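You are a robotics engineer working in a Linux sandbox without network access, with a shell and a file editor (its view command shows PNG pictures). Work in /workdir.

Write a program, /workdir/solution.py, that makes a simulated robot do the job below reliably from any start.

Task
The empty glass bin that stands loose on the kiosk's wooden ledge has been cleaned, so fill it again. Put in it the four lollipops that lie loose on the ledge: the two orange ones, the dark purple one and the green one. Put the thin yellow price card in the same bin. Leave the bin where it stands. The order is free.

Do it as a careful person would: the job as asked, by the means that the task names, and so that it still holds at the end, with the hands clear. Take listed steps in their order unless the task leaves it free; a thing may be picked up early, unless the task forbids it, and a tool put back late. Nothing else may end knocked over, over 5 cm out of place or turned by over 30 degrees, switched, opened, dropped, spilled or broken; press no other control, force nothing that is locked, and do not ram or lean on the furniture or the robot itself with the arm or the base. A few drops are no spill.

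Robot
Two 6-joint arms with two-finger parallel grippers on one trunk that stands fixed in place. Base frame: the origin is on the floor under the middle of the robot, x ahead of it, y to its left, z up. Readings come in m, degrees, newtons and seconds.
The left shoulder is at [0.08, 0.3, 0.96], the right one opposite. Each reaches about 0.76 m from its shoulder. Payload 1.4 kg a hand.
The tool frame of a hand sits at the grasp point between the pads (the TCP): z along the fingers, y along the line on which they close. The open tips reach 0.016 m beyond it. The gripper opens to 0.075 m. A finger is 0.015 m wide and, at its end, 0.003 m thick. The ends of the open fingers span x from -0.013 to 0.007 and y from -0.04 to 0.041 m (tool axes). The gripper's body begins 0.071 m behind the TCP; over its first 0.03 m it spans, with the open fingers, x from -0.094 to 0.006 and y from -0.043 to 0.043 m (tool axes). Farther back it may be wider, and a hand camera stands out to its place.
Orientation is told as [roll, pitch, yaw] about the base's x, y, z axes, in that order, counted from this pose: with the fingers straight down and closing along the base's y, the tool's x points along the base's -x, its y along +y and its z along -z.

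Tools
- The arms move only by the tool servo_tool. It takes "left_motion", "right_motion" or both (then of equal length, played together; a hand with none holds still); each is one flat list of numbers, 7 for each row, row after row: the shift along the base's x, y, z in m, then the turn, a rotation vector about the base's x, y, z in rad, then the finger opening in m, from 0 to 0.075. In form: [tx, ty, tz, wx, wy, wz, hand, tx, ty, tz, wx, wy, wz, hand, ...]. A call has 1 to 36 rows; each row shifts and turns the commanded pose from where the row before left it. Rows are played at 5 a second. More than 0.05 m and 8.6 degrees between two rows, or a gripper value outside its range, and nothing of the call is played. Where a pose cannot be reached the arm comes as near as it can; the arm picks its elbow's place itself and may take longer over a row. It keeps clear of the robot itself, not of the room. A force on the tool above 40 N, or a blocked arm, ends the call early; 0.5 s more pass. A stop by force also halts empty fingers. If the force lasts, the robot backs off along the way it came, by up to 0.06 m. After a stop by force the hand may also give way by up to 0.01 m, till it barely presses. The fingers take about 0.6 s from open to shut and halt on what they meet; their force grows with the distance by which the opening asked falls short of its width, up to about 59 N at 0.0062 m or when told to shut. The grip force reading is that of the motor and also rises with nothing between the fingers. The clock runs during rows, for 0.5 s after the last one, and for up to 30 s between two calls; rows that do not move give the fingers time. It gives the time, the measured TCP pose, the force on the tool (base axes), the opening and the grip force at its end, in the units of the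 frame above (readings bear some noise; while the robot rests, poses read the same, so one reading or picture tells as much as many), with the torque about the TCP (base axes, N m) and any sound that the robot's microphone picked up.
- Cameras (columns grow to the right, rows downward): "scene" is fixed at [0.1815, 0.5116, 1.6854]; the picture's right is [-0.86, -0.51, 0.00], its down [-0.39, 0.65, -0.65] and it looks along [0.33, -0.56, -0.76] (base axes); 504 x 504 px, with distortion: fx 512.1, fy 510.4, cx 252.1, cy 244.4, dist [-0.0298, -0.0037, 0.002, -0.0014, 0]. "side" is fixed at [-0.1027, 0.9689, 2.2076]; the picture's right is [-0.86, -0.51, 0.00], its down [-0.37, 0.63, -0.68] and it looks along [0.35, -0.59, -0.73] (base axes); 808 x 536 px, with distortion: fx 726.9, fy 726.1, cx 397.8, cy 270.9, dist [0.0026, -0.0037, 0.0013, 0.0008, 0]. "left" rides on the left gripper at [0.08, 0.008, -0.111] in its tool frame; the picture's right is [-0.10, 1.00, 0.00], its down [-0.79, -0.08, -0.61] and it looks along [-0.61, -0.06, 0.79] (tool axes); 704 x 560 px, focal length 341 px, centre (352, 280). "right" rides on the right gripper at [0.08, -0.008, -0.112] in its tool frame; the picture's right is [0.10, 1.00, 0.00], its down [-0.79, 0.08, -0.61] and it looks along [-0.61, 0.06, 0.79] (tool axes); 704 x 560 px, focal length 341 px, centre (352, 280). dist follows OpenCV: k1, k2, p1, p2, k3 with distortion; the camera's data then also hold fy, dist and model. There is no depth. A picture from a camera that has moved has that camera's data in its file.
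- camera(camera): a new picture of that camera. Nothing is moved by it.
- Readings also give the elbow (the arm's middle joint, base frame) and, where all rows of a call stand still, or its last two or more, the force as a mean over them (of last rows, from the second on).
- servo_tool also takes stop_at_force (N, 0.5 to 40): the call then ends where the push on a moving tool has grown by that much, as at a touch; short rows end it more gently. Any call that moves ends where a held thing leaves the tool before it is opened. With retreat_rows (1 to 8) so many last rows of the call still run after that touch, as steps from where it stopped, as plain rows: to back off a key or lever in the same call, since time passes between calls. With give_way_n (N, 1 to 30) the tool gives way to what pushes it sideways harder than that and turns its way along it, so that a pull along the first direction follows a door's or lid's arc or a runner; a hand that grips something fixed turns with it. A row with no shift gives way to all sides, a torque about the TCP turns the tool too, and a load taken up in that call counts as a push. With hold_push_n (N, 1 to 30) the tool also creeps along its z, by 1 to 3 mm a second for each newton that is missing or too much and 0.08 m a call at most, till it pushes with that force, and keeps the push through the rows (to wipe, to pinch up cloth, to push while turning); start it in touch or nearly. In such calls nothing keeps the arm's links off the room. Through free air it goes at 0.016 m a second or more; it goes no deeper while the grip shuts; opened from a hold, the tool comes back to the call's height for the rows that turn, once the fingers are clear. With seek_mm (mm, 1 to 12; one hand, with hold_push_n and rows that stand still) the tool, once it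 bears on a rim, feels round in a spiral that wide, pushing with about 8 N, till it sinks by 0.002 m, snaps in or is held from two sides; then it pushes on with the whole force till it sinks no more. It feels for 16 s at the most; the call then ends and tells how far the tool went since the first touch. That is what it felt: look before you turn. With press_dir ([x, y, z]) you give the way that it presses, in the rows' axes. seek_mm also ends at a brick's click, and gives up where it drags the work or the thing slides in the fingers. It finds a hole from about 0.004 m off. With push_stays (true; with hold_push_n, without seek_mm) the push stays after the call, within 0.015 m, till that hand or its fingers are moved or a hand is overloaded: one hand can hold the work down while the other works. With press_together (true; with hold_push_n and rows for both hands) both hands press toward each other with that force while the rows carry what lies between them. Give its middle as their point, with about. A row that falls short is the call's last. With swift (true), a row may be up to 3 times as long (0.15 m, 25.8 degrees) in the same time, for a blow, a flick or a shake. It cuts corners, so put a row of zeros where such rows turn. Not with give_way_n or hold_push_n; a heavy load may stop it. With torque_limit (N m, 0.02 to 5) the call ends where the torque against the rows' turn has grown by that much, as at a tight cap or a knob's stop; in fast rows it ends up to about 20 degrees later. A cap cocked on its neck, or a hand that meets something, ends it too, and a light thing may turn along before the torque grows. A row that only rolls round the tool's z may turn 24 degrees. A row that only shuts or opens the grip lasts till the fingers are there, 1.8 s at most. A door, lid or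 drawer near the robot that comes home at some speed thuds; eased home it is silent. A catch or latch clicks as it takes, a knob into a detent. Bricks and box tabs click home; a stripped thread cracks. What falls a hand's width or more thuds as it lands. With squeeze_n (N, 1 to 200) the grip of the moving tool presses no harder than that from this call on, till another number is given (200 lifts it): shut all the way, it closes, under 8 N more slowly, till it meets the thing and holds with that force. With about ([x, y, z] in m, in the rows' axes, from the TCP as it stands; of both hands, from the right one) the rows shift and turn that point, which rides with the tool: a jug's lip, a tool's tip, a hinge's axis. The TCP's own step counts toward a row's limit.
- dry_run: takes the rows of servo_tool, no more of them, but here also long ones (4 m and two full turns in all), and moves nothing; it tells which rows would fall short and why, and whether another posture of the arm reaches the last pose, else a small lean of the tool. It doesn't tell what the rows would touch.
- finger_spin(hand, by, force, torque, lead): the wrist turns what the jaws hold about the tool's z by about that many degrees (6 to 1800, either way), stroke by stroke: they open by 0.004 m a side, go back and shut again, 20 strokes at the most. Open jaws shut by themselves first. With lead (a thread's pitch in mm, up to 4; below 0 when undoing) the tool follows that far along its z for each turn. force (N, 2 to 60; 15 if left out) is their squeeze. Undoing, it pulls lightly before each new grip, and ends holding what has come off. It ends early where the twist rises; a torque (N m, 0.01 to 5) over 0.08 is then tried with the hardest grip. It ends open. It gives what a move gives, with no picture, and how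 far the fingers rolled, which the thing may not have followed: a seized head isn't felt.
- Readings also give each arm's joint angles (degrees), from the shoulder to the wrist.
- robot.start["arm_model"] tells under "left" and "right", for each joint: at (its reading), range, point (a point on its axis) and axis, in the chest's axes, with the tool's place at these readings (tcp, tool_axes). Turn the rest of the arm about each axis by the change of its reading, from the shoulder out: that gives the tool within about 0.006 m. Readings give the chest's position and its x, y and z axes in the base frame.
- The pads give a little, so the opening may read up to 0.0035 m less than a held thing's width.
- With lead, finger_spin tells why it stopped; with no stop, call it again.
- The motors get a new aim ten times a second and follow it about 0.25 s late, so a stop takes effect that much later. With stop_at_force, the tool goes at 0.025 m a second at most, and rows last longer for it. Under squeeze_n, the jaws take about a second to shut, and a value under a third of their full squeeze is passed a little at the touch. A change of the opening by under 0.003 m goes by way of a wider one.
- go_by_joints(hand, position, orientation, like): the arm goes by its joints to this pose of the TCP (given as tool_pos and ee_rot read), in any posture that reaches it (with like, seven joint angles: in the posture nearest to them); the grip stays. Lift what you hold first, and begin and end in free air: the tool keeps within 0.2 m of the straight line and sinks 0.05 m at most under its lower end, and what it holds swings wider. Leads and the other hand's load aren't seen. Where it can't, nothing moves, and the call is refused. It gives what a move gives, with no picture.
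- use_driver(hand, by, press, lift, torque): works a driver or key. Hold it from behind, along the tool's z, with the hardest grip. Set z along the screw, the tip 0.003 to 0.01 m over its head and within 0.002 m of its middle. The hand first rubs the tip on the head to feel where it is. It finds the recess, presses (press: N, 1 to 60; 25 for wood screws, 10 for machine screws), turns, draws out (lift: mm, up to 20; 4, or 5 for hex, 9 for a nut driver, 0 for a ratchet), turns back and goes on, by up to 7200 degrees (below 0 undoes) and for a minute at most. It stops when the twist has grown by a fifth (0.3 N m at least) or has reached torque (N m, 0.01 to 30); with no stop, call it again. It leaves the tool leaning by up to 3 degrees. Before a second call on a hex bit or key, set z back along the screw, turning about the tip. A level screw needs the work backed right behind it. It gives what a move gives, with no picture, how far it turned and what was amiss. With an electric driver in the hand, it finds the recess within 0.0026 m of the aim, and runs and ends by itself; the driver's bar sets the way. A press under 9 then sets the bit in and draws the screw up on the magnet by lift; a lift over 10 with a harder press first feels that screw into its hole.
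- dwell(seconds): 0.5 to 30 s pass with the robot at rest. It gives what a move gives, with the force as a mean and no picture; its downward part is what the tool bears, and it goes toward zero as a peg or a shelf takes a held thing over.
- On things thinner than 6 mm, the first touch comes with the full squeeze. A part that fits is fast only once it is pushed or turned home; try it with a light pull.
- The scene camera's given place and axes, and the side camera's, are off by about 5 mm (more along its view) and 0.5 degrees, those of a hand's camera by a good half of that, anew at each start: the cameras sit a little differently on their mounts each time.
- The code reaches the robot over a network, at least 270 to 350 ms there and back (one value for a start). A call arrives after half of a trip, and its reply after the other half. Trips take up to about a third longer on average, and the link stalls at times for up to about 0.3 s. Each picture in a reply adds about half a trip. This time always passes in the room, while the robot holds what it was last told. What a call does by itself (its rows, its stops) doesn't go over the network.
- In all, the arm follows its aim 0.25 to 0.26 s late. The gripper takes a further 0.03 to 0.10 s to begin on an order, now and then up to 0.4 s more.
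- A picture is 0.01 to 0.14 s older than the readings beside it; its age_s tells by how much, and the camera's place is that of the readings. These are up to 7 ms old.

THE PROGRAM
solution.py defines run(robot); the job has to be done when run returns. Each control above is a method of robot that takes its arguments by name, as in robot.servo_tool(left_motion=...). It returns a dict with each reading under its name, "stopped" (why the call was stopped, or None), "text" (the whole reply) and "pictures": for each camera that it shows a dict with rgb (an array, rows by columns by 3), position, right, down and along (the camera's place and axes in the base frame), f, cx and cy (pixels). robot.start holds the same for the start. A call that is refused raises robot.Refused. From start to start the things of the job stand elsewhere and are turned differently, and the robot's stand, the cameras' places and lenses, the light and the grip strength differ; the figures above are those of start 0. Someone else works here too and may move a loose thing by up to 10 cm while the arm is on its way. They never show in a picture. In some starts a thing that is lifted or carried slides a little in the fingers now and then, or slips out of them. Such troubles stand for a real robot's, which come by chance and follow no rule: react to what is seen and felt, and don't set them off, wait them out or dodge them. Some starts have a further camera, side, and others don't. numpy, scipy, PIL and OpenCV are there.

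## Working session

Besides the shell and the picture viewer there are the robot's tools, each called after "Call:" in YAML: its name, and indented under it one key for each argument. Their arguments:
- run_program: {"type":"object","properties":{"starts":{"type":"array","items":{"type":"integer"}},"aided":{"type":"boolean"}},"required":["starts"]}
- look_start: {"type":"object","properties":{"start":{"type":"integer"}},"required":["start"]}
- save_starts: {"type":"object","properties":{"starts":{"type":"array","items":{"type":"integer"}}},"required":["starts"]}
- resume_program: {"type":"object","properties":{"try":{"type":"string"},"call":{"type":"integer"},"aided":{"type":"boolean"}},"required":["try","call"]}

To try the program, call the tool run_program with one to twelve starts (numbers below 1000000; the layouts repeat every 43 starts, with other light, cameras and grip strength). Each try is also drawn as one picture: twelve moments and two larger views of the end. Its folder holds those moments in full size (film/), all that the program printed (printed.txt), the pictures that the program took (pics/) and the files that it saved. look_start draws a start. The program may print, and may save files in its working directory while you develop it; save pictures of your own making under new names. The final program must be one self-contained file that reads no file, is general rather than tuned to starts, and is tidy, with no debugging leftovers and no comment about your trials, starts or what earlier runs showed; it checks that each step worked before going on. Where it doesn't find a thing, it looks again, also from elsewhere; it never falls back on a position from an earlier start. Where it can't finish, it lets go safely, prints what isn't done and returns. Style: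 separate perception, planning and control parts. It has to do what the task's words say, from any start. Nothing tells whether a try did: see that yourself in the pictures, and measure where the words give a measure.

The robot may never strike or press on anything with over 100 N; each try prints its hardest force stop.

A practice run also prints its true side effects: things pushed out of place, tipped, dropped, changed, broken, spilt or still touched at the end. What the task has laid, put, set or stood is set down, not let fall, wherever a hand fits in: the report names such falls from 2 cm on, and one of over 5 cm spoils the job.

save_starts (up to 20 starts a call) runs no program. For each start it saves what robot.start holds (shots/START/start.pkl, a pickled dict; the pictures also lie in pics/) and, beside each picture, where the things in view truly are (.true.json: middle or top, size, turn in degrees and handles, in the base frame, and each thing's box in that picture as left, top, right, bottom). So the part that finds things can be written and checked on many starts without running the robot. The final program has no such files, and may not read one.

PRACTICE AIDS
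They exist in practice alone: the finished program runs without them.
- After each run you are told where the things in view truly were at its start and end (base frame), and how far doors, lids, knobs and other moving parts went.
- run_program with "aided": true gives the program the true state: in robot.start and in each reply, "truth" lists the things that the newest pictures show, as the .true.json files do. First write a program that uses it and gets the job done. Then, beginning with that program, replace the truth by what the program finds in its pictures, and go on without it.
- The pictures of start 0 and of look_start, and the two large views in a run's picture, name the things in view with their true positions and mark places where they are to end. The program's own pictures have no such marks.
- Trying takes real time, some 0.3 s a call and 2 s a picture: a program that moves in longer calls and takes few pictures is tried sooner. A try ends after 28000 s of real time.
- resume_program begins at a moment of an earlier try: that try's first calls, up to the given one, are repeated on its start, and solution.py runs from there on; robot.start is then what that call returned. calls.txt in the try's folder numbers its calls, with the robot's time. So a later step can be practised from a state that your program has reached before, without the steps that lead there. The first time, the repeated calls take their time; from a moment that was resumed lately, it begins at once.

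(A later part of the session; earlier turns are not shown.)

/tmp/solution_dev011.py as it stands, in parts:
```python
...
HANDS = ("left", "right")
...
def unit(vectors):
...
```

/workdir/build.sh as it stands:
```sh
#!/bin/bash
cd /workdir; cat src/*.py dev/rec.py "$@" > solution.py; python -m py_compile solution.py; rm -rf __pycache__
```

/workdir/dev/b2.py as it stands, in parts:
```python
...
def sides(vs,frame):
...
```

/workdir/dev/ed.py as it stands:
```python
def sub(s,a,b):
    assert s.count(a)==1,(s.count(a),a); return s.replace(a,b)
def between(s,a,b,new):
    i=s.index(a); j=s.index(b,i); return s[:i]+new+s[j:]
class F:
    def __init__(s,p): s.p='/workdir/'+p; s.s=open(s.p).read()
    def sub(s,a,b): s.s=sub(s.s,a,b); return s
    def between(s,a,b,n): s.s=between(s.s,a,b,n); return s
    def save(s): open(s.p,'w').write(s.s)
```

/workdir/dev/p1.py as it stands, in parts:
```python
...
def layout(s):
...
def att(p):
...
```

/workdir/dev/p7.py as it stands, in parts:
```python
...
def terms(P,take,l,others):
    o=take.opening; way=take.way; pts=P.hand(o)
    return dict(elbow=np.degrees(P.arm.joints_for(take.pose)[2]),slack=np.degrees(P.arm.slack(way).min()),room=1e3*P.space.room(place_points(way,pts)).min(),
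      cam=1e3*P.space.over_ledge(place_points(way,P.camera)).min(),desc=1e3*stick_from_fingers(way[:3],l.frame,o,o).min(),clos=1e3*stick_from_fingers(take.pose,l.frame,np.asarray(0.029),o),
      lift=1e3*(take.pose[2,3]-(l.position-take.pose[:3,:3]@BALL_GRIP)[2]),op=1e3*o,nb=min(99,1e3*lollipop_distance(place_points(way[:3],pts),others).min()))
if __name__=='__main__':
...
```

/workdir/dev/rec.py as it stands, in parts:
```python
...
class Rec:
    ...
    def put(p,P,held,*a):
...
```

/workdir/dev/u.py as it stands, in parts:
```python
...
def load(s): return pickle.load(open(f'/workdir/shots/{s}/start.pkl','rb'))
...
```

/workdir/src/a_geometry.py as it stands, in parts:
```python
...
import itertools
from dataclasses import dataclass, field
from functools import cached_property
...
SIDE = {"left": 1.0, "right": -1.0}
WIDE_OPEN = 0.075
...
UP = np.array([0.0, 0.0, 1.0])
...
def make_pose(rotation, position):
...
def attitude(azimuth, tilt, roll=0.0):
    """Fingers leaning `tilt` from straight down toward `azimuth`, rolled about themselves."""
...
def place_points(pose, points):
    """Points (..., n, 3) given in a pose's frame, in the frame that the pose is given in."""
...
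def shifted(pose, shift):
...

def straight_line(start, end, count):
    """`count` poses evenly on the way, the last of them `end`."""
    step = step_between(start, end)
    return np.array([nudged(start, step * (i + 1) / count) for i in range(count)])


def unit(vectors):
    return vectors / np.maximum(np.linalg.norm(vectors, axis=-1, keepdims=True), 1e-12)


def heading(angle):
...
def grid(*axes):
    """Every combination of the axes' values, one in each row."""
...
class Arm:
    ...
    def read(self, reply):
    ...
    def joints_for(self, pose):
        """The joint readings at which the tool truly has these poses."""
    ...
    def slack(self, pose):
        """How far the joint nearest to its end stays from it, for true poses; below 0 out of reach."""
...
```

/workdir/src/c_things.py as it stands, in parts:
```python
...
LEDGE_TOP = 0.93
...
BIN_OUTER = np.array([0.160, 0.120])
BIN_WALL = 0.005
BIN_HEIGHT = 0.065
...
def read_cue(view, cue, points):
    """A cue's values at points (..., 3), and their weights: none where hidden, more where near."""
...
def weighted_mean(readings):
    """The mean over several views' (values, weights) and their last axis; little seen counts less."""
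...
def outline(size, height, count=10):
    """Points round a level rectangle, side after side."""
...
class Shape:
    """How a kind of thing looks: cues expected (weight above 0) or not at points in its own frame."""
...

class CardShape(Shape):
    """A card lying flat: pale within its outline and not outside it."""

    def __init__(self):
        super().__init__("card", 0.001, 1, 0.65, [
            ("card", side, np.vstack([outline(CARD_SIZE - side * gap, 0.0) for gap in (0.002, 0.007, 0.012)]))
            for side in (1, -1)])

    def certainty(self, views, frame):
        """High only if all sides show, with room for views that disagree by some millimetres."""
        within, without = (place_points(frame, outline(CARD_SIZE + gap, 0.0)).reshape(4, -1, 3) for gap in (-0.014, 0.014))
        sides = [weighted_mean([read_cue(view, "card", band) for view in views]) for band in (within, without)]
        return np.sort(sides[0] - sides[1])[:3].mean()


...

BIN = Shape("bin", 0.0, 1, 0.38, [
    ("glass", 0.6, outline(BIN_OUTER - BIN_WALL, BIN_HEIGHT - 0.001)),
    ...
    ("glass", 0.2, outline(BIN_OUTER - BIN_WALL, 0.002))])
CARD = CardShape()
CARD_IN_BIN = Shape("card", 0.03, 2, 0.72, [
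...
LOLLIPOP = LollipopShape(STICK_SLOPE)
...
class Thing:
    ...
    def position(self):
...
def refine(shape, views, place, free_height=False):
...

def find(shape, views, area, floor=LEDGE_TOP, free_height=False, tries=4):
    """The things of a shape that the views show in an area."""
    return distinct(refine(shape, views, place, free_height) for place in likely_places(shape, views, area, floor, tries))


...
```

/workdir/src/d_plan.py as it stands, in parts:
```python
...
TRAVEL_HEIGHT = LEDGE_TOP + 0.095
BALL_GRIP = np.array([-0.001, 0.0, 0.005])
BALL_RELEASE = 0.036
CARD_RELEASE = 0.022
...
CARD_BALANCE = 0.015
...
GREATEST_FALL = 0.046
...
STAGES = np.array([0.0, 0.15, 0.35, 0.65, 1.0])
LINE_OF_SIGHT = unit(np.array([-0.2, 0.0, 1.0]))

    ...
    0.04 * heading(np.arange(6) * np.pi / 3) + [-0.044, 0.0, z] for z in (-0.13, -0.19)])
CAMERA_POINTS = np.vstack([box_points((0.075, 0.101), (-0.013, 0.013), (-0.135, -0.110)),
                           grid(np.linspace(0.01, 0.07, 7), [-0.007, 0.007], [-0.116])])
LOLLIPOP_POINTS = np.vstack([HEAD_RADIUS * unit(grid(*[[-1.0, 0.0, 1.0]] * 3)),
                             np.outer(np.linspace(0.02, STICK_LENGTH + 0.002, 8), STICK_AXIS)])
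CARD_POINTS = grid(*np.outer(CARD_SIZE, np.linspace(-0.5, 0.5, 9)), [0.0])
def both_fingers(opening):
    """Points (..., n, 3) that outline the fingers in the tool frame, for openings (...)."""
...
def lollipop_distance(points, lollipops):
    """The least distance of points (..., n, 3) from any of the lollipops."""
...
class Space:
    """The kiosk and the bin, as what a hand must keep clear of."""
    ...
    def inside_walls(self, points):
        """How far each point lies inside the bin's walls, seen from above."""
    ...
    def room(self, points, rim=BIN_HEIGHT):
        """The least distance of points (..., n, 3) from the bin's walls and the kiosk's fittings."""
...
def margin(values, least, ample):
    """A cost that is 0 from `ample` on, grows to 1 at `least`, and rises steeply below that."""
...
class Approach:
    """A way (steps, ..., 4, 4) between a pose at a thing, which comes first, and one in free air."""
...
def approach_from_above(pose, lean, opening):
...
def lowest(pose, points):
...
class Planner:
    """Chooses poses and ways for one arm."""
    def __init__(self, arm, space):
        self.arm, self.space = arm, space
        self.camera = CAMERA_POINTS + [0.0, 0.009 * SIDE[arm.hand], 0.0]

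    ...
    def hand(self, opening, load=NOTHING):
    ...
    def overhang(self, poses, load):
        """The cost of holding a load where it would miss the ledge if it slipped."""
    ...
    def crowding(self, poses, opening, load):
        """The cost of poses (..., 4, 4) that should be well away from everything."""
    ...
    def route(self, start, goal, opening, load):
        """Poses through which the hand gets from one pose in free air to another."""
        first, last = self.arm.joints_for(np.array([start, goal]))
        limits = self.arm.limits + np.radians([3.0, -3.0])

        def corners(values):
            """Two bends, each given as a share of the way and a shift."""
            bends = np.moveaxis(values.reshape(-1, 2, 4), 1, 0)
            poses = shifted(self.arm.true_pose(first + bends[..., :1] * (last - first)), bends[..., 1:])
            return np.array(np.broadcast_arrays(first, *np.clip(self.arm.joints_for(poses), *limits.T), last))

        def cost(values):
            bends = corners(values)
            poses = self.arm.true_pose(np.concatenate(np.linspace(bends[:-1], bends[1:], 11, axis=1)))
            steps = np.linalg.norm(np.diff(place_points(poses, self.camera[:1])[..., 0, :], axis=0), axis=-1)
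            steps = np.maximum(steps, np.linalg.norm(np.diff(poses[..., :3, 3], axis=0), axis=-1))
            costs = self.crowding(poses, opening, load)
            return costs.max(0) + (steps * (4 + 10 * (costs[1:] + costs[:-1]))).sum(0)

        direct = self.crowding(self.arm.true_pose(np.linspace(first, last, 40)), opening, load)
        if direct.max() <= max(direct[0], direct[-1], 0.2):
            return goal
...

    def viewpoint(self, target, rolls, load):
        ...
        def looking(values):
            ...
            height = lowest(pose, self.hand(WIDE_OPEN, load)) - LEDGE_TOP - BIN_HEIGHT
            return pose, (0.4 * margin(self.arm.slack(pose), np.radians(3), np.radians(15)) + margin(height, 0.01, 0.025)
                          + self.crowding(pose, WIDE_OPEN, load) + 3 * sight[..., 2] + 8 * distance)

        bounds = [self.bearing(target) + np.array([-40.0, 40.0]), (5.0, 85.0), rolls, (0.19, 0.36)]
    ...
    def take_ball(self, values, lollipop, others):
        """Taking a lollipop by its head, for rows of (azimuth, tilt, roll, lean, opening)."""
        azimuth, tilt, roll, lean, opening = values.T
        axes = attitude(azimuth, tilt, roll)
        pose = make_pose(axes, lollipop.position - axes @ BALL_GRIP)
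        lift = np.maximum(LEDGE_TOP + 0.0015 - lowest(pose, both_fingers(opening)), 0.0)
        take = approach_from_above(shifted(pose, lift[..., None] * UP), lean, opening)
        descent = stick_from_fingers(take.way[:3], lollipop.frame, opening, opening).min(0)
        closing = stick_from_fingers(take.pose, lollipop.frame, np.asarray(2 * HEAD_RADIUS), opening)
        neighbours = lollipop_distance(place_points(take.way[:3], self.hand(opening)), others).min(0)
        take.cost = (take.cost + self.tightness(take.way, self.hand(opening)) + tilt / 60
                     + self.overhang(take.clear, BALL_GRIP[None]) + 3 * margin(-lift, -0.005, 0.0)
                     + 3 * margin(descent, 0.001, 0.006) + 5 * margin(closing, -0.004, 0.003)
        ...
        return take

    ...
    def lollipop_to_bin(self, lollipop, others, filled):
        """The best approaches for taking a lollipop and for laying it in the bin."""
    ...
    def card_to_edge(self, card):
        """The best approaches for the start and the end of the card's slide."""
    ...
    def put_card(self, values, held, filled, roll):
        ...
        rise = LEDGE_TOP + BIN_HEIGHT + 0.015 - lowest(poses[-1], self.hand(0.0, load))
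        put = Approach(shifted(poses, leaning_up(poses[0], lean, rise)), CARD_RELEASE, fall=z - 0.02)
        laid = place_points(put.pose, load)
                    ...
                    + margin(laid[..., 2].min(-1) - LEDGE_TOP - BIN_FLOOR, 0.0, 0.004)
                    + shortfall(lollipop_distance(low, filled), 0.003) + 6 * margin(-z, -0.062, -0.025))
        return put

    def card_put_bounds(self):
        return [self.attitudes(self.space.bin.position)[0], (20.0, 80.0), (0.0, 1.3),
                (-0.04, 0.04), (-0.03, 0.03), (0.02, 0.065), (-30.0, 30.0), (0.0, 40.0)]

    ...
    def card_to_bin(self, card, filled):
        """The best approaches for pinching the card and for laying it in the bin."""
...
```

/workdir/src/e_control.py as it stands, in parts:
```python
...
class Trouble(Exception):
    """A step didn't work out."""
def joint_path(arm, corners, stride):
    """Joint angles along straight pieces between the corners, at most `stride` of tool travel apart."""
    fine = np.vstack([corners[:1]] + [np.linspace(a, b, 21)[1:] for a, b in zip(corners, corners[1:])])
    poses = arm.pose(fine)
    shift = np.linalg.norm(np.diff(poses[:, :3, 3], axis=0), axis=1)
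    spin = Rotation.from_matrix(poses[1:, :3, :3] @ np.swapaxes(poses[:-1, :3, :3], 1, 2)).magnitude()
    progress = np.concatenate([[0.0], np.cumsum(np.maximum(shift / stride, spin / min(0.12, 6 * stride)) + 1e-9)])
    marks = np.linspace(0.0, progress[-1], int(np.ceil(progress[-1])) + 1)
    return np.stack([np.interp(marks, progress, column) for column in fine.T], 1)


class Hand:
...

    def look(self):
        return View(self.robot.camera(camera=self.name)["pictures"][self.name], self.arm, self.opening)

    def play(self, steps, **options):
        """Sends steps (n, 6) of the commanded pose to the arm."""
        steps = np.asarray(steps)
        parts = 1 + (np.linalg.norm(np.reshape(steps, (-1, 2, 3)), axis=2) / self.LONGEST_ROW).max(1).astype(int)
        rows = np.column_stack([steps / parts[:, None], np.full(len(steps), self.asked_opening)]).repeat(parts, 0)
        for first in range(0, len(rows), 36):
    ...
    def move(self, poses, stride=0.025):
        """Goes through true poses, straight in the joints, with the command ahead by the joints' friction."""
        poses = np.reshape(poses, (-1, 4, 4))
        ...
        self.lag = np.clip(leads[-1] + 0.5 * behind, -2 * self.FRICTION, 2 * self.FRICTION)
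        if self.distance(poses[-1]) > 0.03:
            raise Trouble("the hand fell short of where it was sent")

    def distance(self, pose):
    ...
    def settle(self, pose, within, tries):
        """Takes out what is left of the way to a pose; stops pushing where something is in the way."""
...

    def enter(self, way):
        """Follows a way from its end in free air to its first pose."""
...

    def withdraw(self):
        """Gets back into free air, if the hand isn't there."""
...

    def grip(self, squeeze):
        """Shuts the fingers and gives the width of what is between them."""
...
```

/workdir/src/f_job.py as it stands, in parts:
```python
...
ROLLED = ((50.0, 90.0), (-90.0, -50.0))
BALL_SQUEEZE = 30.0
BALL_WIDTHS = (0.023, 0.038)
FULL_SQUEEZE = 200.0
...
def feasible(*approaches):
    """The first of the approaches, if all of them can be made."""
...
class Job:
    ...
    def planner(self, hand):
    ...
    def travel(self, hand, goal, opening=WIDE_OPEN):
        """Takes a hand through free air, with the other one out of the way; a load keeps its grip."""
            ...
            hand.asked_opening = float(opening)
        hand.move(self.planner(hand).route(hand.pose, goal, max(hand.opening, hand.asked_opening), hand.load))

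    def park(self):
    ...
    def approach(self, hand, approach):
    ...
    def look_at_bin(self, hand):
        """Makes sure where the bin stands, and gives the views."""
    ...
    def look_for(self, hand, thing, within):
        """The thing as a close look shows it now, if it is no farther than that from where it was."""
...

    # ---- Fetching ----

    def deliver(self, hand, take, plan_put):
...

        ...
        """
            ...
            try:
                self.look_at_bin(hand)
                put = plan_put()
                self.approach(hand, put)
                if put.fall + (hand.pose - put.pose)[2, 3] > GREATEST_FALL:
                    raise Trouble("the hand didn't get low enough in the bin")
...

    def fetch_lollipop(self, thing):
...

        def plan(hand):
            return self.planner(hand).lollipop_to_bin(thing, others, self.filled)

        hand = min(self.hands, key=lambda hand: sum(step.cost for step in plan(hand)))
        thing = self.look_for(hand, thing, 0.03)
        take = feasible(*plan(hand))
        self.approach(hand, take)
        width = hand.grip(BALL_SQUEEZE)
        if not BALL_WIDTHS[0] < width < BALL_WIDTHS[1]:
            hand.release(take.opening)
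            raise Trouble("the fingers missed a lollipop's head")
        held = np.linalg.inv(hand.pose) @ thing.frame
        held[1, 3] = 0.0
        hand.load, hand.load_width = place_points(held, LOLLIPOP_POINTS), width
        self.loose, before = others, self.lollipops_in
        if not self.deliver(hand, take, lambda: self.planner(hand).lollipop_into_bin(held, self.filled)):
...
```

```bash
cd /workdir/dev; cp -r ../src /tmp/src_017; python - <<'E'
from ed import *
F('src/a_geometry.py').sub("from dataclasses import dataclass, field","from dataclasses import dataclass").between("def straight_line","def unit","").save()

c=F('src/c_things.py')
c.between('class CardShape(Shape):','class CardShape(Shape):','''class BinShape(Shape):
    """The glass bin, which shows by its edges."""

    RIM = outline(BIN_OUTER - BIN_WALL, BIN_HEIGHT - 0.001)

    def __init__(self):
        super().__init__("bin", 0.0, 1, 0.38, [
            ("glass", 0.6, self.RIM), ("glass", 0.2, outline(BIN_OUTER - BIN_WALL, 0.002)),
            ("glass", 0.2, grid(*np.outer(BIN_OUTER - BIN_WALL, [-0.5, 0.5]), np.linspace(0.01, 0.055, 5)))])

    def certainty(self, views, frame):
        """High only if the rim shows on all sides."""
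        rim = place_points(frame, self.RIM).reshape(4, -1, 3)
        return np.sort(weighted_mean([read_cue(view, "glass", rim) for view in views]))[:3].mean()


''')
c.between('BIN = Shape("bin"','CARD = CardShape()','BIN = BinShape()\n')
c.sub("free_height=False, tries=4):","free_height=False, tries=6):")
c.save()

d=F('src/d_plan.py')
d.sub("BALL_GRIP = np.array([-0.001, 0.0, 0.005])\n","PAD_CORNER = np.array([0.006, 0.0, 0.016])\nINTO_PAD = np.array([-1.0, 0.0, -1.0])\nFULL_BITE = 0.009\n")
d.between("CAMERA_POINTS = ","LOLLIPOP_POINTS = ",'''BRACKET_POINTS = grid(np.linspace(0.01, 0.07, 7), [-0.016, 0.016], [-0.116])
CAMERA_POINTS = np.vstack([0.010 * heading(np.arange(12) * np.pi / 6) + [0.0, 0.0, z] for z in (0.0, -0.025)])
''')
d.sub("LINE_OF_SIGHT = ","EASY_SLACK = np.radians([8.0, 8.0, 16.0, 8.0, 8.0, 8.0])\nLINE_OF_SIGHT = ")
d.sub("self.camera = CAMERA_POINTS + [0.0, 0.009 * SIDE[arm.hand], 0.0]","self.camera = np.vstack([place_points(arm.mount, CAMERA_POINTS), BRACKET_POINTS])")
d.sub('''        limits = self.arm.limits + np.radians([3.0, -3.0])
''','''        low = np.min([first, last, self.arm.limits[:, 0] + EASY_SLACK], 0)
        high = np.max([first, last, self.arm.limits[:, 1] - EASY_SLACK], 0)
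''').sub("np.clip(self.arm.joints_for(poses), *limits.T)","np.clip(self.arm.joints_for(poses), low, high)")
d.sub('''            return pose, (0.4 * margin(self.arm.slack(pose), np.radians(3), np.radians(15)) + margin(height, 0.01, 0.025)
                          + self.crowding(pose, WIDE_OPEN, load) + 3 * sight[..., 2] + 8 * distance)
''','''            bend = self.arm.joints_for(pose)[..., 2]
            return pose, (0.4 * margin(self.arm.slack(pose), np.radians(6), np.radians(15))
                          + 0.4 * margin(bend, np.radians(24), np.radians(36)) + margin(height, 0.01, 0.025)
                          + self.crowding(pose, WIDE_OPEN, load) + 3 * sight[..., 2] + 8 * distance)
''')
d.sub('''        """Taking a lollipop by its head, for rows of (azimuth, tilt, roll, lean, opening)."""
        azimuth, tilt, roll, lean, opening = values.T
        axes = attitude(azimuth, tilt, roll)
        pose = make_pose(axes, lollipop.position - axes @ BALL_GRIP)
        lift = np.maximum(LEDGE_TOP + 0.0015 - lowest(pose, both_fingers(opening)), 0.0)
        take = approach_from_above(shifted(pose, lift[..., None] * UP), lean, opening)
''','''        """Taking a lollipop by its head, for rows of (azimuth, tilt, roll, lean, opening).

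        The head goes as far onto the pads as the ledge lets the fingers sink.
        """
        azimuth, tilt, roll, lean, opening = values.T
        axes = attitude(azimuth, tilt, roll)
        at_corner, inward = make_pose(axes, lollipop.position - axes @ PAD_CORNER), axes @ INTO_PAD
        bite = np.minimum((lowest(at_corner, both_fingers(opening)) - LEDGE_TOP - 0.0005) / inward[..., 2], FULL_BITE)
        take = approach_from_above(shifted(at_corner, -bite[..., None] * inward), lean, opening)
''').sub("+ self.overhang(take.clear, BALL_GRIP[None]) + 3 * margin(-lift, -0.005, 0.0)","+ self.overhang(take.clear, np.zeros((1, 3))) + 4 * margin(bite, 0.004, FULL_BITE)")
d.save()

e=F('src/e_control.py')
e.sub('''    """Joint angles along straight pieces between the corners, at most `stride` of tool travel apart."""''','''    """Joint angles along straight pieces between the corners, at most `stride` of tool travel apart.

    The first and last steps are shorter, so that the arm doesn't swing.
    """''')
e.sub('''    marks = np.linspace(0.0, progress[-1], int(np.ceil(progress[-1])) + 1)
''','''    rising = np.arange(1, np.ceil(progress[-1]) + 3)
    speeds = np.minimum(np.minimum(rising, rising[::-1]), 3)
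    marks = np.concatenate([[0.0], np.cumsum(speeds)]) * progress[-1] / speeds.sum()
''')
e.sub('''    def look(self):
''','''    def look(self):
        """Takes a picture, once the arm has come to rest."""
        for _ in range(4):
            before = self.pose
            self.play(np.zeros((2, 6)))
            if self.distance(before) < 0.002:
                break
''')
e.sub('''        """Goes through true poses, straight in the joints, with the command ahead by the joints' friction."""''','''        """Goes through true poses, straight in the joints, and tells whether it got near the last one.

        The command runs ahead by the joints' friction.
        """''')
e.sub('''        if self.distance(poses[-1]) > 0.03:
            raise Trouble("the hand fell short of where it was sent")
''','''        return self.distance(poses[-1]) < 0.03
''')
e.between("    def enter(self, way):","    def withdraw",'''    def enter(self, way, hover=0, correct=None):
        """Follows a way from its end in free air to its first pose."""
        self.way_out = way if self.way_out is None else np.concatenate([way, self.way_out[1:]])
        self.settle(way[-1], within=0.004, tries=1)
        if not self.move(way[-2:0:-1], stride=0.012):
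            raise Trouble("something is in the hand's way")
        self.settle(way[0], within=0.0018, tries=4)

'''.replace(", hover=0, correct=None",""))
e.save()
E
cat > /tmp/l.py <<'E'
exec(open('p1.py').read().split("if __name__")[0])
arms,*_=layout(0); print(np.degrees(arms['left'].limits).T, np.degrees(arms['left'].elbow_zero))
E
cp /tmp/l.py l_.py; python l_.py; rm l_.py
sed -i 's/lift=1e3\*(take.pose\[2,3\]-(l.position-take.pose\[:3,:3\]@BALL_GRIP)\[2\])/bite=1e3*(0.016-in_frame(take.pose,l.position[None])[0,2])/' p7.py
export OMP_NUM_THREADS=1; (timeout 550 python p7.py $(seq 0 2 42) > /tmp/a.txt 2>&1 &) ; timeout 550 python p7.py $(seq 1 2 42) > /tmp/b.txt 2>&1; sleep 15; cat /tmp/a.txt /tmp/b.txt | sort -n
```

```text
[[ -90.     -88.003   12.     -87.997  -88.004 -117.993]
 [  90.     117.997  161.244   88.003   87.996  118.007]] 13.758973925943097
5 F0.50 l at  34  165  -29 21/44/6        3 elbow 72 slack 37 room 20 cam 102 desc 7 clos -1 bite 9 op 51 nb 3 | put -21/41/7 6 e23 f12
5 F0.50 r at 104 -156  -79 -25/26/51      5 elbow 21 slack 9 room 14 cam 92 desc 14 clos 9 bite 5 op 41 nb 99 | put 38/36/-60 10 e22 f21
6 F0.50 l at  22  -74  -16 -47/46/-7      2 elbow 50 slack 15 room 14 cam 79 desc 13 clos 5 bite 8 op 47 nb 99 | put -14/41/-12 5 e22 f12
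6 F0.50 l at  34  165  -29 12/53/-16      3 elbow 92 slack 61 room 27 cam 101 desc 8 clos 1 bite 6 op 49 nb 5 | put 11/49/-5 7 e23 f16
7 F0.45 l at 133 -106  108 -18/56/16      4 elbow 25 slack 13 room 14 cam 13 desc 9 clos 1 bite 6 op 51 nb 99 | put -86/47/6 5 e29 f3
8 F0.55 l at  34  165  -29 -53/34/22      3 elbow 43 slack 13 room 30 cam 67 desc 10 clos 2 bite 6 op 49 nb 5 | put -30/47/-9 4 e24 f7
8 F0.55 l at  99  222   16 32/54/-11      3 elbow 50 slack 16 room 9 cam 20 desc 12 clos 6 bite 7 op 42 nb 99 | put -22/46/-3 10 e23 f18
9 F0.50 r at 165  -96  -88 44/57/-19      8 elbow 48 slack 16 room 5 cam 9 desc 6 clos 2 bite 6 op 39 nb 99 | put 69/60/-19 10 e42 f28
10 F0.50 r at 122 -218  172 -32/54/-16     5 elbow 53 slack 40 room 8 cam 19 desc 12 clos 7 bite 7 op 40 nb 99 | put 3/50/22 3 e23 f5
11 F0.50 l at  49  200  -14 3/42/-11       1 elbow 79 slack 46 room 18 cam 100 desc 15 clos 6 bite 7 op 51 nb 54 | put -6/38/-2 8 e24 f21
11 F0.50 l at 130  189  -25 -14/43/-9      1 elbow 51 slack 20 room 20 cam 39 desc 18 clos 8 bite 8 op 52 nb 99 | put -5/38/-4 9 e24 f10
12 F0.55 l at  49  250  -14 -24/34/12      1 elbow 48 slack 21 room 19 cam 86 desc 16 clos 7 bite 8 op 50 nb 96 | put -30/37/-24 7 e21 f12
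12 F0.55 l at 179  185   96 -22/56/19      5 elbow 28 slack 16 room 12 cam 13 desc 7 clos 0 bite 5 op 49 nb 99 | put -3/51/-14 11 e26 f26
12 F0.55 r at 109  -52  160 8/67/11        2 elbow 64 slack 39 room 14 cam 29 desc 10 clos 2 bite 7 op 48 nb 99 | put 3/67/3 7 e23 f14
14 F0.45 r at 124 -106  -80 -19/27/32      3 elbow 20 slack 8 room 18 cam 81 desc 9 clos 2 bite 6 op 46 nb 99 | put 38/29/34 5 e27 f11
15 F0.50 r at 124 -127  -65 -14/38/16      2 elbow 25 slack 13 room 18 cam 50 desc 8 clos 2 bite 7 op 47 nb 99 | put 29/39/22 6 e35 f10
16 F0.50 l at 121  246    8 -1/34/30       6 elbow 37 slack 25 room 7 cam 72 desc 13 clos 4 bite 5 op 50 nb 99 | put -14/42/-9 9 e25 f17
18 F0.50 r at 163 -128  -94 20/43/-22      4 elbow 25 slack 12 room 14 cam 45 desc 6 clos 1 bite 5 op 45 nb 99 | put 88/60/-18 9 e28 f21
23 F0.50 l at 123  277   22 8/31/-13       5 elbow 28 slack 16 room 5 cam 66 desc 15 clos 11 bite 8 op 38 nb 99 | put -6/34/56 7 e26 f17
24 F0.45 l at  34  115  -29 -50/25/21      1 elbow 65 slack 19 room 30 cam 84 desc 11 clos 2 bite 7 op 52 nb 4 | put -18/36/-14 2 e24 f4
24 F0.45 l at  49  150  -14 -53/41/0       1 elbow 80 slack 37 room 18 cam 49 desc 9 clos 2 bite 9 op 47 nb 34 | put -52/28/35 4 e23 f7
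26 F0.55 r at  72  -44   13 45/54/-11      2 elbow 54 slack 38 room 18 cam 16 desc 10 clos 2 bite 7 op 48 nb 99 | put 21/54/11 10 e24 f21
28 F0.55 l at  49  150  -14 -47/63/12      2 elbow 82 slack 53 room 18 cam 21 desc 12 clos 4 bite 6 op 52 nb 35 | put -24/59/-11 10 e24 f25
28 F0.55 r at 122 -148  -84 -4/40/45      28 elbow 17 slack 5 room 4 cam 61 desc 3 clos -0 bite 3 op 38 nb 99 | put 25/59/51 11 e45 f21
29 F0.50 l at 125  200    0 -15/38/10      1 elbow 44 slack 17 room 17 cam 50 desc 16 clos 7 bite 8 op 51 nb 99 | put -12/35/-3 9 e23 f11
29 F0.50 r at 113 -103  -41 22/40/33       5 elbow 41 slack 29 room 13 cam 60 desc 6 clos 2 bite 5 op 40 nb 99 | put 28/37/30 5 e25 f9
33 F0.50 l at  34  215  -29 -9/32/11       3 elbow 70 slack 32 room 20 cam 112 desc 14 clos 9 bite 8 op 41 nb -0 | put -53/35/32 4 e23 f8
33 F0.50 r at 136 -136   73 -28/52/24      6 elbow 43 slack 23 room 12 cam 21 desc 4 clos -0 bite 4 op 45 nb 99 | put 4/52/22 10 e21 f23
34 F0.55 l at 125  150    0 5/57/11        2 elbow 49 slack 31 room 20 cam 20 desc 20 clos 12 bite 7 op 46 nb 99 | put -24/54/-11 13 e23 f31
34 F0.55 r at 109 -166  -90 37/54/-10      8 elbow 52 slack 40 room 6 cam 12 desc 4 clos -2 bite 7 op 46 nb 99 | put 5/51/48 11 e26 f31
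39 F0.50 l at  49  150  -14 21/42/8        1 elbow 62 slack 30 room 24 cam 93 desc 11 clos 4 bite 8 op 47 nb 94 | put -60/43/27 8 e23 f20
39 F0.50 l at 169  156  -83 -35/49/11      2 elbow 38 slack 26 room 15 cam 24 desc 7 clos 1 bite 7 op 47 nb 99 | put -33/41/7 11 e22 f17
```

```bash
cd /workdir/dev; cat p6.py; grep -h -A3 "CARD" ../runs/017_*/dbg.txt | cut -c1-170; grep -h -B4 "release .* 0.02[0-3]" ../runs/017_*/dbg.txt | grep -E "PUT|entered" | cut -c1-170
```

```text
from p1 import *
from u import *
src(); import p1; vars(p1).update({k:v for k,v in globals().items() if not k.startswith('__')})
for s in map(int,sys.argv[1:]):
    arms,ledge,b,L,card=layout(s); sp=Space(ledge,b); out=''
    for k in range(4):
        if card.position[0]<ledge.front+CARD_BALANCE+0.006: break
        P={h:Planner(arms[h],sp).card_to_edge(card) for h in HANDS}; h=min(P,key=lambda h:P[h][0].cost); d,u=P[h]
        out+=f' | {h[0]} {att(d.pose)} c{d.cost:.1f} at {((d.pose[:2,3]-card.position[:2])*1e3).round()} by {((u.pose-d.pose)[:2,3]*1e3).round()} sl{np.degrees(arms[h].slack(d.pose)):.0f}'
        card.place[:2]+=(u.pose-d.pose)[:2,3]
    print(s,'%.2f'%ledge.front,out,flush=True)
[c188 p57] CARD right [ 0.514 -0.182  0.931  0.038] -36/90/90 1.6 o0.030 35/50/60 2.6 [ 0.472 -0.164  0.933] [ 0.568 -0.005  1.012]
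[c191 p57] entered [0.4 0.7 1.3] [-0.1 -0.1  0.2] F [-3.4, -1.4, 1.6] lows [2, 1]
[c192 p57] grip right 0.0 54.6
[c194 p58] refine card 1 [ 0.499 -0.175  0.931 -0.019] d [-15.    6.4   0.   -3.2] -0.05
--
[c219 p60] CARD right [ 0.564 -0.143  0.931 -0.031] -26/90/-90 0.1 o0.030 54/53/-61 2.9 [ 0.525 -0.12   0.933] [0.641 0.019 1.009]
[c222 p60] entered [0.2 0.3 1. ] [-0.1  0.  -0.2] F [-4.6, -3.1, 2.8] lows [3, 1]
[c223 p60] grip right 0.0004 57.2
[c225 p61] refine card 1 [ 0.561 -0.151  0.931 -0.006] d [-2.6 -7.9  0.   1.4] 0.00
--
[c195 p57] CARD right [ 0.567 -0.119  0.931  1.446] -33/90/90 4.3 o0.030 46/64/60 6.6 [ 0.526 -0.146  0.933] [0.634 0.034 1.021]
[c198 p57] entered [-0.4  0.1 -0.4] [-0.2  0.  -0. ] F [-2.8, -1.2, 1.0] lows [1, 0]
[c199 p57] grip right 0.0001 57.8
[c201 p58] refine card 1 [ 0.573 -0.107  0.931  1.396] d [ 6.  12.   0.  -2.9] 0.00
--
[c190 p57] CARD right [ 0.566 -0.183  0.931  0.038] -35/90/90 0.6 o0.030 40/46/60 3.6 [ 0.523 -0.166  0.933] [ 0.59  -0.022  1.017]
[c193 p57] entered [0.5 0.5 1.7] [ 0.1 -0.2 -0.1] F [-1.6, -0.3, 2.4] lows [5, 2]
[c194 p57] grip right 0.0003 50.9
[c196 p58] refine card 1 [ 0.576 -0.189  0.931  0.144] d [ 9.7 -5.3  0.   6.1] -0.00
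--
[c327 p102] CARD right [ 0.559 -0.166  0.931  1.496] 42/90/90 5.4 o0.030 14/55/74 4.8 [ 0.52  -0.206  0.933] [0.596 0.092 1.02 ]
[c333 p102] entered [ 0.2 -0.2 -1. ] [-0.2  0.2  0.1] F [-0.6, 0.1, -3.3] lows [4, 2, -1, -3, -1]
[c334 p102] grip right 0.0002 54.8
[c336 p103] refine card 1 [ 0.562 -0.158  0.931  1.633] d [3.  7.9 0.  7.9] 0.02
--
[c274 p86] CARD right [ 0.575 -0.15   0.931  0.106] -31/90/90 0.2 o0.030 35/49/60 2.6 [ 0.534 -0.133  0.933] [0.584 0.043 1.012]
[c278 p86] entered [ 0.3 -0.5 -1.3] [-0.1 -0.1 -0.1] F [-0.3, 0.6, 2.5] lows [1, 2, -1]
[c279 p86] grip right 0.0006 57.1
[c281 p87] refine card 1 [ 0.588 -0.155  0.931  0.144] d [12.7 -4.5  0.   2.1] -0.01
[c199 p60] PUT 36/49/60 2.6 [0.586 0.016 0.978]
[c202 p60] entered [ 0.8 -0.2 -0.9] [ 0. -0.  0.] F [5.1, 1.1, 1.1] lows [-2, -1]
[c230 p63] PUT 54/53/-61 2.6 [0.662 0.047 0.978]
[c234 p63] entered [ 0.2 -0.4  1.6] [-0.2 -0.3 -0.1] F [-13.1, -7.1, -4.5] lows [1, 2, 2]
[c206 p60] PUT 45/63/60 6.4 [0.611 0.066 0.99 ]
[c209 p60] entered [ 0.4 -0.3  1.1] [ 0.1 -0.2  0.1] F [2.8, 1.8, 1.1] lows [3, 1]
[c211 p62] PUT 38/46/60 3.3 [ 0.614 -0.001  0.98 ]
[c216 p62] entered [ 1.   0.3 -0.7] [ 0.   0.  -0.3] F [-14.2, -5.5, -5.1] lows [8, 13, -1, -1]
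[c341 p105] PUT 13/55/71 4.7 [0.635 0.108 0.985]
[c344 p105] entered [-0.   0.8 -0. ] [0.3 0.1 0.3] F [-11.9, -8.2, -4.6] lows [0, 0]
[c286 p89] PUT 36/49/60 2.6 [0.606 0.064 0.978]
[c289 p89] entered [ 0.5 -0.5  0.1] [-0.1 -0.  -0.3] F [-8.8, -5.5, -3.3] lows [-2, 0]
```

```bash
cd /workdir/dev; cat > p9.py <<'E'
exec(open('p1.py').read().split("if __name__")[0])
import os
if os.environ.get('X'): exec(os.environ['X'])
for s in map(int,sys.argv[1:]):
    arms,ledge,b,L,card=layout(s); sp=Space(ledge,b); filled=[]
    cf=f'/tmp/fill_{s}.pkl'
    if os.path.exists(cf): filled=[Thing(LOLLIPOP,p,1) for p in pickle.load(open(cf,'rb'))]; L=[]
    while L:
        l=min(L,key=lambda l:l.position[0]); L.remove(l); h='left' if l.position[1]>b.position[1] else 'right'
        r=Planner(arms[h],sp).lollipop_to_bin(l,L,filled)
        f=r[1].pose@np.linalg.inv(r[0].pose)@l.frame; filled.append(Thing(LOLLIPOP,np.r_[f[:2,3],0.9485,np.arctan2(f[1,0],f[0,0])],1))
    pickle.dump([t.place for t in filled],open(cf,'wb'))
    for k in range(4):
        if card.position[0]<ledge.front+CARD_BALANCE+0.006: break
        P={h:Planner(arms[h],sp).card_to_edge(card) for h in HANDS}; h=min(P,key=lambda h:P[h][0].cost); d,u=P[h]
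        card.place[:2]+=(u.pose-d.pose)[:2,3]
    P=Planner(arms[h],sp); t,p=P.card_to_bin(card,filled); held=np.linalg.inv(t.pose)@card.frame; load=place_points(held,CARD_POINTS); laid=place_points(p.pose,load)
    print(s,'%.2f'%ledge.front,h[0],'yaw %4.0f'%np.degrees(card.place[3]),att(t.pose),'%.1f'%t.cost,'|',att(p.pose),'%.1f'%p.cost,'z %.0f low %.0f incl %.0f room %.0f walls %.0f lol %.0f slack %.0f'%(1e3*(laid[:,2].mean()-0.93),1e3*(laid[:,2].min()-0.93),np.degrees(np.arccos(abs(p.pose[2,1]))),1e3*sp.room(place_points(p.way,P.hand(CARD_RELEASE,load))).min(),1e3*sp.inside_walls(laid).min(),1e3*lollipop_distance(laid,filled),np.degrees(arms[h].slack(p.way).min())),flush=True)
E
export OMP_NUM_THREADS=1; (timeout 550 python p9.py $(seq 0 2 42) > /tmp/a.txt 2>&1 &) ; timeout 550 python p9.py $(seq 1 2 42) > /tmp/b.txt 2>&1; sleep 15; cat /tmp/a.txt /tmp/b.txt | sort -n
```

```text
                        ~~~~~~^^^
                        ~~~~~~^^^
    arms,ledge,b,L,card=layout(s); sp=Space(ledge,b); filled=[]
    arms,ledge,b,L,card=layout(s); sp=Space(ledge,b); filled=[]
  File "/workdir/dev/p9.py", line 5, in <module>
  File "/workdir/dev/p9.py", line 5, in <module>
  File "<string>", line 6, in layout
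  File "<string>", line 6, in layout
0 0.50 r yaw  -90 -39/90/-90 4.0 | 26/32/-111 4.9 z 52 low 6 incl 60 room 13 walls 13 lol 1 slack 11
Traceback (most recent call last):
Traceback (most recent call last):
TypeError: 'numpy.ndarray' object is not callable
TypeError: 'numpy.ndarray' object is not callable
1 0.50 r yaw  -90 -27/90/-90 3.3 | 65/47/-77 2.9 z 49 low 7 incl 44 room 15 walls 16 lol 4 slack 14
```

```bash
cd /workdir/dev; sed -i 's/load=place_points(held,CARD_POINTS); laid=place_points(p.pose,load)/ld=place_points(held,CARD_POINTS); laid=place_points(p.pose,ld)/; s/P.hand(CARD_RELEASE,load)/P.hand(CARD_RELEASE,ld)/' p9.py
export OMP_NUM_THREADS=1; (timeout 550 python p9.py $(seq 0 2 42) > /tmp/a.txt 2>&1 &) ; timeout 550 python p9.py $(seq 1 2 42) > /tmp/b.txt 2>&1; sleep 15; cat /tmp/a.txt /tmp/b.txt | sort -n
```

```text
0 0.50 r yaw  -90 -39/90/-90 4.0 | 26/32/-111 4.9 z 52 low 6 incl 60 room 13 walls 13 lol 1 slack 11
1 0.50 r yaw  -90 -27/90/-90 3.3 | 65/47/-77 2.9 z 49 low 7 incl 44 room 15 walls 16 lol 4 slack 14
2 0.45 r yaw  -98 -33/90/-90 3.4 | 28/34/-113 5.2 z 49 low 11 incl 59 room 11 walls 11 lol 0 slack 12
3 0.50 r yaw -178 -31/90/-90 0.5 | 61/43/-86 5.3 z 51 low 7 incl 47 room 12 walls 12 lol 3 slack 6
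4 0.45 r yaw  -90 -33/90/-90 5.1 | -15/57/-72 5.4 z 57 low 20 incl 37 room 14 walls 12 lol 3 slack 23
5 0.50 r yaw  -90 -28/90/-90 3.4 | 61/56/-60 3.3 z 50 low 8 incl 44 room 14 walls 13 lol 3 slack 36
6 0.50 r yaw  -90 -27/90/-90 3.3 | 79/56/-64 4.1 z 53 low 12 incl 42 room 13 walls 15 lol 3 slack 14
7 0.45 r yaw   90 -20/90/-90 3.8 | 30/27/-116 3.2 z 46 low 8 incl 66 room 15 walls 14 lol 0 slack 16
8 0.55 r yaw   86 -38/90/90 3.7 | 27/50/60 2.8 z 49 low 21 incl 48 room 13 walls 15 lol 3 slack 17
9 0.50 r yaw  164 -31/90/-90 0.6 | 22/32/-115 4.4 z 51 low 7 incl 61 room 17 walls 17 lol -1 slack 17
10 0.50 r yaw  -77 -30/90/90 2.1 | 48/52/75 3.8 z 50 low 17 incl 40 room 13 walls 13 lol 3 slack 49
11 0.50 r yaw  -90 -28/90/-90 3.6 | 35/36/-106 2.7 z 46 low 7 incl 56 room 14 walls 14 lol 3 slack 11
12 0.55 r yaw   11 -34/90/90 0.6 | 36/50/60 3.0 z 50 low 7 incl 49 room 14 walls 17 lol 6 slack 21
13 0.50 r yaw  -90 -27/90/-90 3.4 | 56/45/-87 2.5 z 46 low 7 incl 45 room 14 walls 14 lol 4 slack 12
14 0.45 r yaw  -90 -26/90/-90 4.4 | 59/44/-86 2.3 z 47 low 7 incl 46 room 15 walls 15 lol 5 slack 12
15 0.50 r yaw  100 -19/90/-90 1.3 | 57/46/-84 2.5 z 47 low 7 incl 44 room 14 walls 15 lol 3 slack 14
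16 0.50 r yaw  -90 -27/90/-90 3.4 | 63/49/-78 2.8 z 50 low 10 incl 42 room 14 walls 17 lol 3 slack 13
17 0.50 r yaw  -86 -23/90/-90 2.2 | 52/46/-86 3.6 z 52 low 13 incl 44 room 14 walls 15 lol 2 slack 15
18 0.50 r yaw  102 -25/90/-90 1.1 | 50/47/-86 2.6 z 48 low 7 incl 43 room 14 walls 14 lol 5 slack 20
19 0.50 r yaw  -90 -27/90/-90 3.4 | 60/50/-84 3.6 z 50 low 13 incl 40 room 13 walls 13 lol 3 slack 12
20 0.45 r yaw  -90 -33/90/-90 5.0 | -24/55/-61 3.2 z 51 low 9 incl 45 room 15 walls 16 lol 3 slack 14
21 0.50 r yaw   95 -22/90/-90 1.9 | 62/49/-71 3.2 z 50 low 8 incl 44 room 14 walls 16 lol 3 slack 20
22 0.55 r yaw  178 -35/90/90 0.7 | 40/58/60 2.8 z 47 low 11 incl 43 room 13 walls 16 lol 3 slack 13
23 0.50 r yaw  -90 -21/90/-90 3.0 | 72/50/-76 3.8 z 48 low 9 incl 42 room 12 walls 12 lol 3 slack 12
24 0.45 r yaw  -90 -38/90/-90 7.1 | 73/42/-63 5.4 z 59 low 10 incl 54 room 14 walls 14 lol 3 slack 13
25 0.55 r yaw  -90 -43/90/90 4.1 | 41/49/60 1.6 z 42 low 8 incl 49 room 15 walls 15 lol 4 slack 35
26 0.55 r yaw  -96 -34/90/90 3.4 | 35/53/60 4.3 z 52 low 23 incl 46 room 12 walls 12 lol 3 slack 15
27 0.45 r yaw  -90 -26/90/-90 4.4 | 77/50/-68 3.2 z 50 low 7 incl 45 room 15 walls 15 lol 4 slack 12
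28 0.55 r yaw   83 39/90/90 2.9 | 40/54/72 4.9 z 52 low 14 incl 40 room 11 walls 11 lol 2 slack 15
29 0.50 r yaw -102 -32/90/-90 1.3 | 28/30/-112 3.6 z 49 low 12 incl 63 room 13 walls 15 lol 3 slack 9
30 0.45 r yaw  -90 -32/90/-90 7.6 | 75/53/-61 3.5 z 52 low 10 incl 45 room 16 walls 18 lol 3 slack 16
31 0.55 r yaw -178 42/90/90 1.8 | 33/48/60 2.1 z 45 low 7 incl 50 room 15 walls 16 lol 3 slack 23
32 0.45 r yaw  -90 -27/90/-90 4.5 | 50/40/-95 2.4 z 47 low 7 incl 50 room 15 walls 15 lol 3 slack 13
33 0.50 r yaw  -90 -21/90/-90 3.1 | 71/56/-61 4.5 z 53 low 11 incl 44 room 14 walls 14 lol 1 slack 29
34 0.55 r yaw  -90 -33/90/-90 3.1 | 48/48/-83 2.8 z 49 low 9 incl 42 room 14 walls 15 lol 3 slack 15
35 0.50 r yaw  -90 -28/90/-90 3.4 | 52/49/-75 5.2 z 53 low 12 incl 43 room 13 walls 13 lol -0 slack 24
36 0.50 r yaw  -90 -27/90/-90 3.4 | 79/55/-60 3.7 z 49 low 7 incl 45 room 12 walls 12 lol 3 slack 13
37 0.45 r yaw  -90 -33/90/-90 5.0 | 55/58/-62 4.7 z 55 low 16 incl 42 room 14 walls 13 lol 3 slack 40
38 0.50 r yaw -108 -32/90/-90 0.8 | 19/29/-120 3.6 z 50 low 16 incl 65 room 14 walls 12 lol 3 slack 11
39 0.50 r yaw  -90 -38/90/-90 4.3 | -12/38/-89 4.1 z 54 low 7 incl 52 room 14 walls 14 lol 4 slack 15
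40 0.45 r yaw  -90 -26/90/-90 4.4 | 58/48/-89 3.6 z 51 low 15 incl 42 room 15 walls 15 lol 3 slack 12
41 0.45 r yaw  -90 -36/90/-90 7.1 | 45/46/-95 3.9 z 53 low 14 incl 44 room 13 walls 14 lol 3 slack 12
```

```bash
cd /workdir/dev; python - <<'E'
from ed import *
d=F('src/d_plan.py')
d.sub("6 * margin(-z, -0.062, -0.025))","5 * margin(GREATEST_FALL - put.fall, 0.0, 0.03))").sub("fall=z - 0.02)","fall=z - 0.01)")
d.sub("(0.02, 0.065), (-30.0, 30.0), (0.0, 40.0)]","(0.02, 0.06), (-40.0, 40.0), (0.0, 40.0)]")
d.save()
E
export OMP_NUM_THREADS=1; (timeout 550 python p9.py 4 24 37 39 26 8 28 > /tmp/a.txt 2>&1 &) ; timeout 550 python p9.py 6 33 35 41 12 22 25 > /tmp/b.txt 2>&1; sleep 10; cat /tmp/a.txt /tmp/b.txt | sort -n
```

```text
4 0.45 r yaw  -90 -33/90/-90 5.1 | -8/58/-56 6.0 z 48 low 8 incl 45 room 12 walls 12 lol -4 slack 29
6 0.50 r yaw  -90 -26/90/-90 3.5 | 64/48/-79 3.2 z 47 low 8 incl 43 room 13 walls 15 lol 4 slack 12
8 0.55 r yaw   86 -39/90/90 3.6 | 21/52/50 2.6 z 46 low 16 incl 53 room 14 walls 14 lol 3 slack 15
12 0.55 r yaw   11 -34/90/90 0.7 | 27/54/50 3.0 z 48 low 7 incl 52 room 15 walls 15 lol 3 slack 26
22 0.55 r yaw  178 -33/90/90 0.7 | 42/57/56 3.1 z 48 low 8 incl 45 room 15 walls 16 lol 7 slack 11
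24 0.45 r yaw  -90 -33/90/-90 7.2 | -24/60/-50 3.3 z 48 low 6 incl 49 room 12 walls 16 lol 3 slack 20
25 0.55 r yaw  -90 -44/90/90 4.2 | 35/50/50 1.2 z 41 low 8 incl 54 room 16 walls 19 lol 4 slack 35
26 0.55 r yaw  -96 -37/90/90 2.3 | 39/61/50 4.3 z 52 low 15 incl 48 room 12 walls 14 lol 3 slack 13
28 0.55 r yaw   83 39/90/90 2.9 | 41/53/73 5.3 z 54 low 15 incl 40 room 12 walls 12 lol 3 slack 15
33 0.50 r yaw  -90 -20/90/-90 3.1 | 73/59/-62 4.9 z 52 low 12 incl 41 room 14 walls 14 lol 1 slack 28
35 0.50 r yaw  -90 -27/90/-90 3.3 | -16/60/-51 5.0 z 54 low 12 incl 47 room 14 walls 15 lol 3 slack 15
37 0.45 r yaw  -90 -33/90/-90 5.1 | 54/55/-62 5.2 z 53 low 12 incl 44 room 14 walls 14 lol 0 slack 39
39 0.50 r yaw  -90 -27/90/-90 4.9 | 0/46/-78 3.9 z 49 low 8 incl 45 room 12 walls 13 lol 2 slack 33
41 0.45 r yaw  -90 -36/90/-90 6.9 | 40/44/-100 4.8 z 52 low 13 incl 46 room 12 walls 13 lol 3 slack 12
```

```bash
cd /workdir/dev; python - <<'E'
from ed import *
d=F('src/d_plan.py')
d.sub("5 * margin(GREATEST_FALL - put.fall, 0.0, 0.03))","5 * margin(GREATEST_FALL - put.fall, 0.005, 0.035))").sub("fall=z - 0.01)","fall=z - 0.015)")
d.save()
j=F('src/f_job.py')
j.sub('''        hand.move(self.planner(hand).route(hand.pose, goal, max(hand.opening, hand.asked_opening), hand.load))
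''','''        for _ in range(2):
            if hand.move(self.planner(hand).route(hand.pose, goal, max(hand.opening, hand.asked_opening), hand.load)):
                return
        raise Trouble("the hand fell short of where it was sent")
''')
j.sub('''    # ---- Fetching ----
''','''    def glance(self, hand, thing):
        """How far a picture from where the hand is shows a thing from its noted place; None if it isn't there."""
        seen = refine(thing.shape, [hand.look()], thing.place)
        shift = seen.position - thing.position
        same = np.linalg.norm(shift) < 0.008 and abs(seen.place[3] - thing.place[3]) < 0.12
        return shift if same and seen.certainty > 0.6 * thing.shape.least_certainty else None

    # ---- Fetching ----
''')
j.sub('''                self.look_at_bin(hand)
                put = plan_put()
                self.approach(hand, put)
''','''                put = feasible(plan_put())
                self.travel(hand, put.clear)
                if self.glance(hand, self.space.bin) is None:
                    self.look_at_bin(hand)
                    put = feasible(plan_put())
                    self.travel(hand, put.clear)
                hand.enter(put.way)
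''')
j.between('''        def plan(hand):''','''        width = hand.grip(BALL_SQUEEZE)''','''        def plan(hand):
            return self.planner(hand).lollipop_to_bin(thing, others, self.filled)

        hand = min(self.hands, key=lambda hand: sum(step.cost for step in plan(hand)))
        for _ in range(2):
            thing = self.look_for(hand, thing, 0.03)
            take = feasible(*plan(hand))
            self.approach(hand, Approach(take.way[HOVER:], take.opening))
            shift = self.glance(hand, thing)
            if shift is not None:
                across = unit(take.pose[:3, 1] * [1.0, 1.0, 0.0])
                take.way = shifted(take.way, across * (across @ shift))
                break
        hand.enter(take.way[:HOVER + 1])
''')
j.sub("BALL_SQUEEZE = 30.0\n","HOVER = 2\nBALL_SQUEEZE = 30.0\n")
j.save()
E
cd ..; ./build.sh
```

```text
(no output)
```

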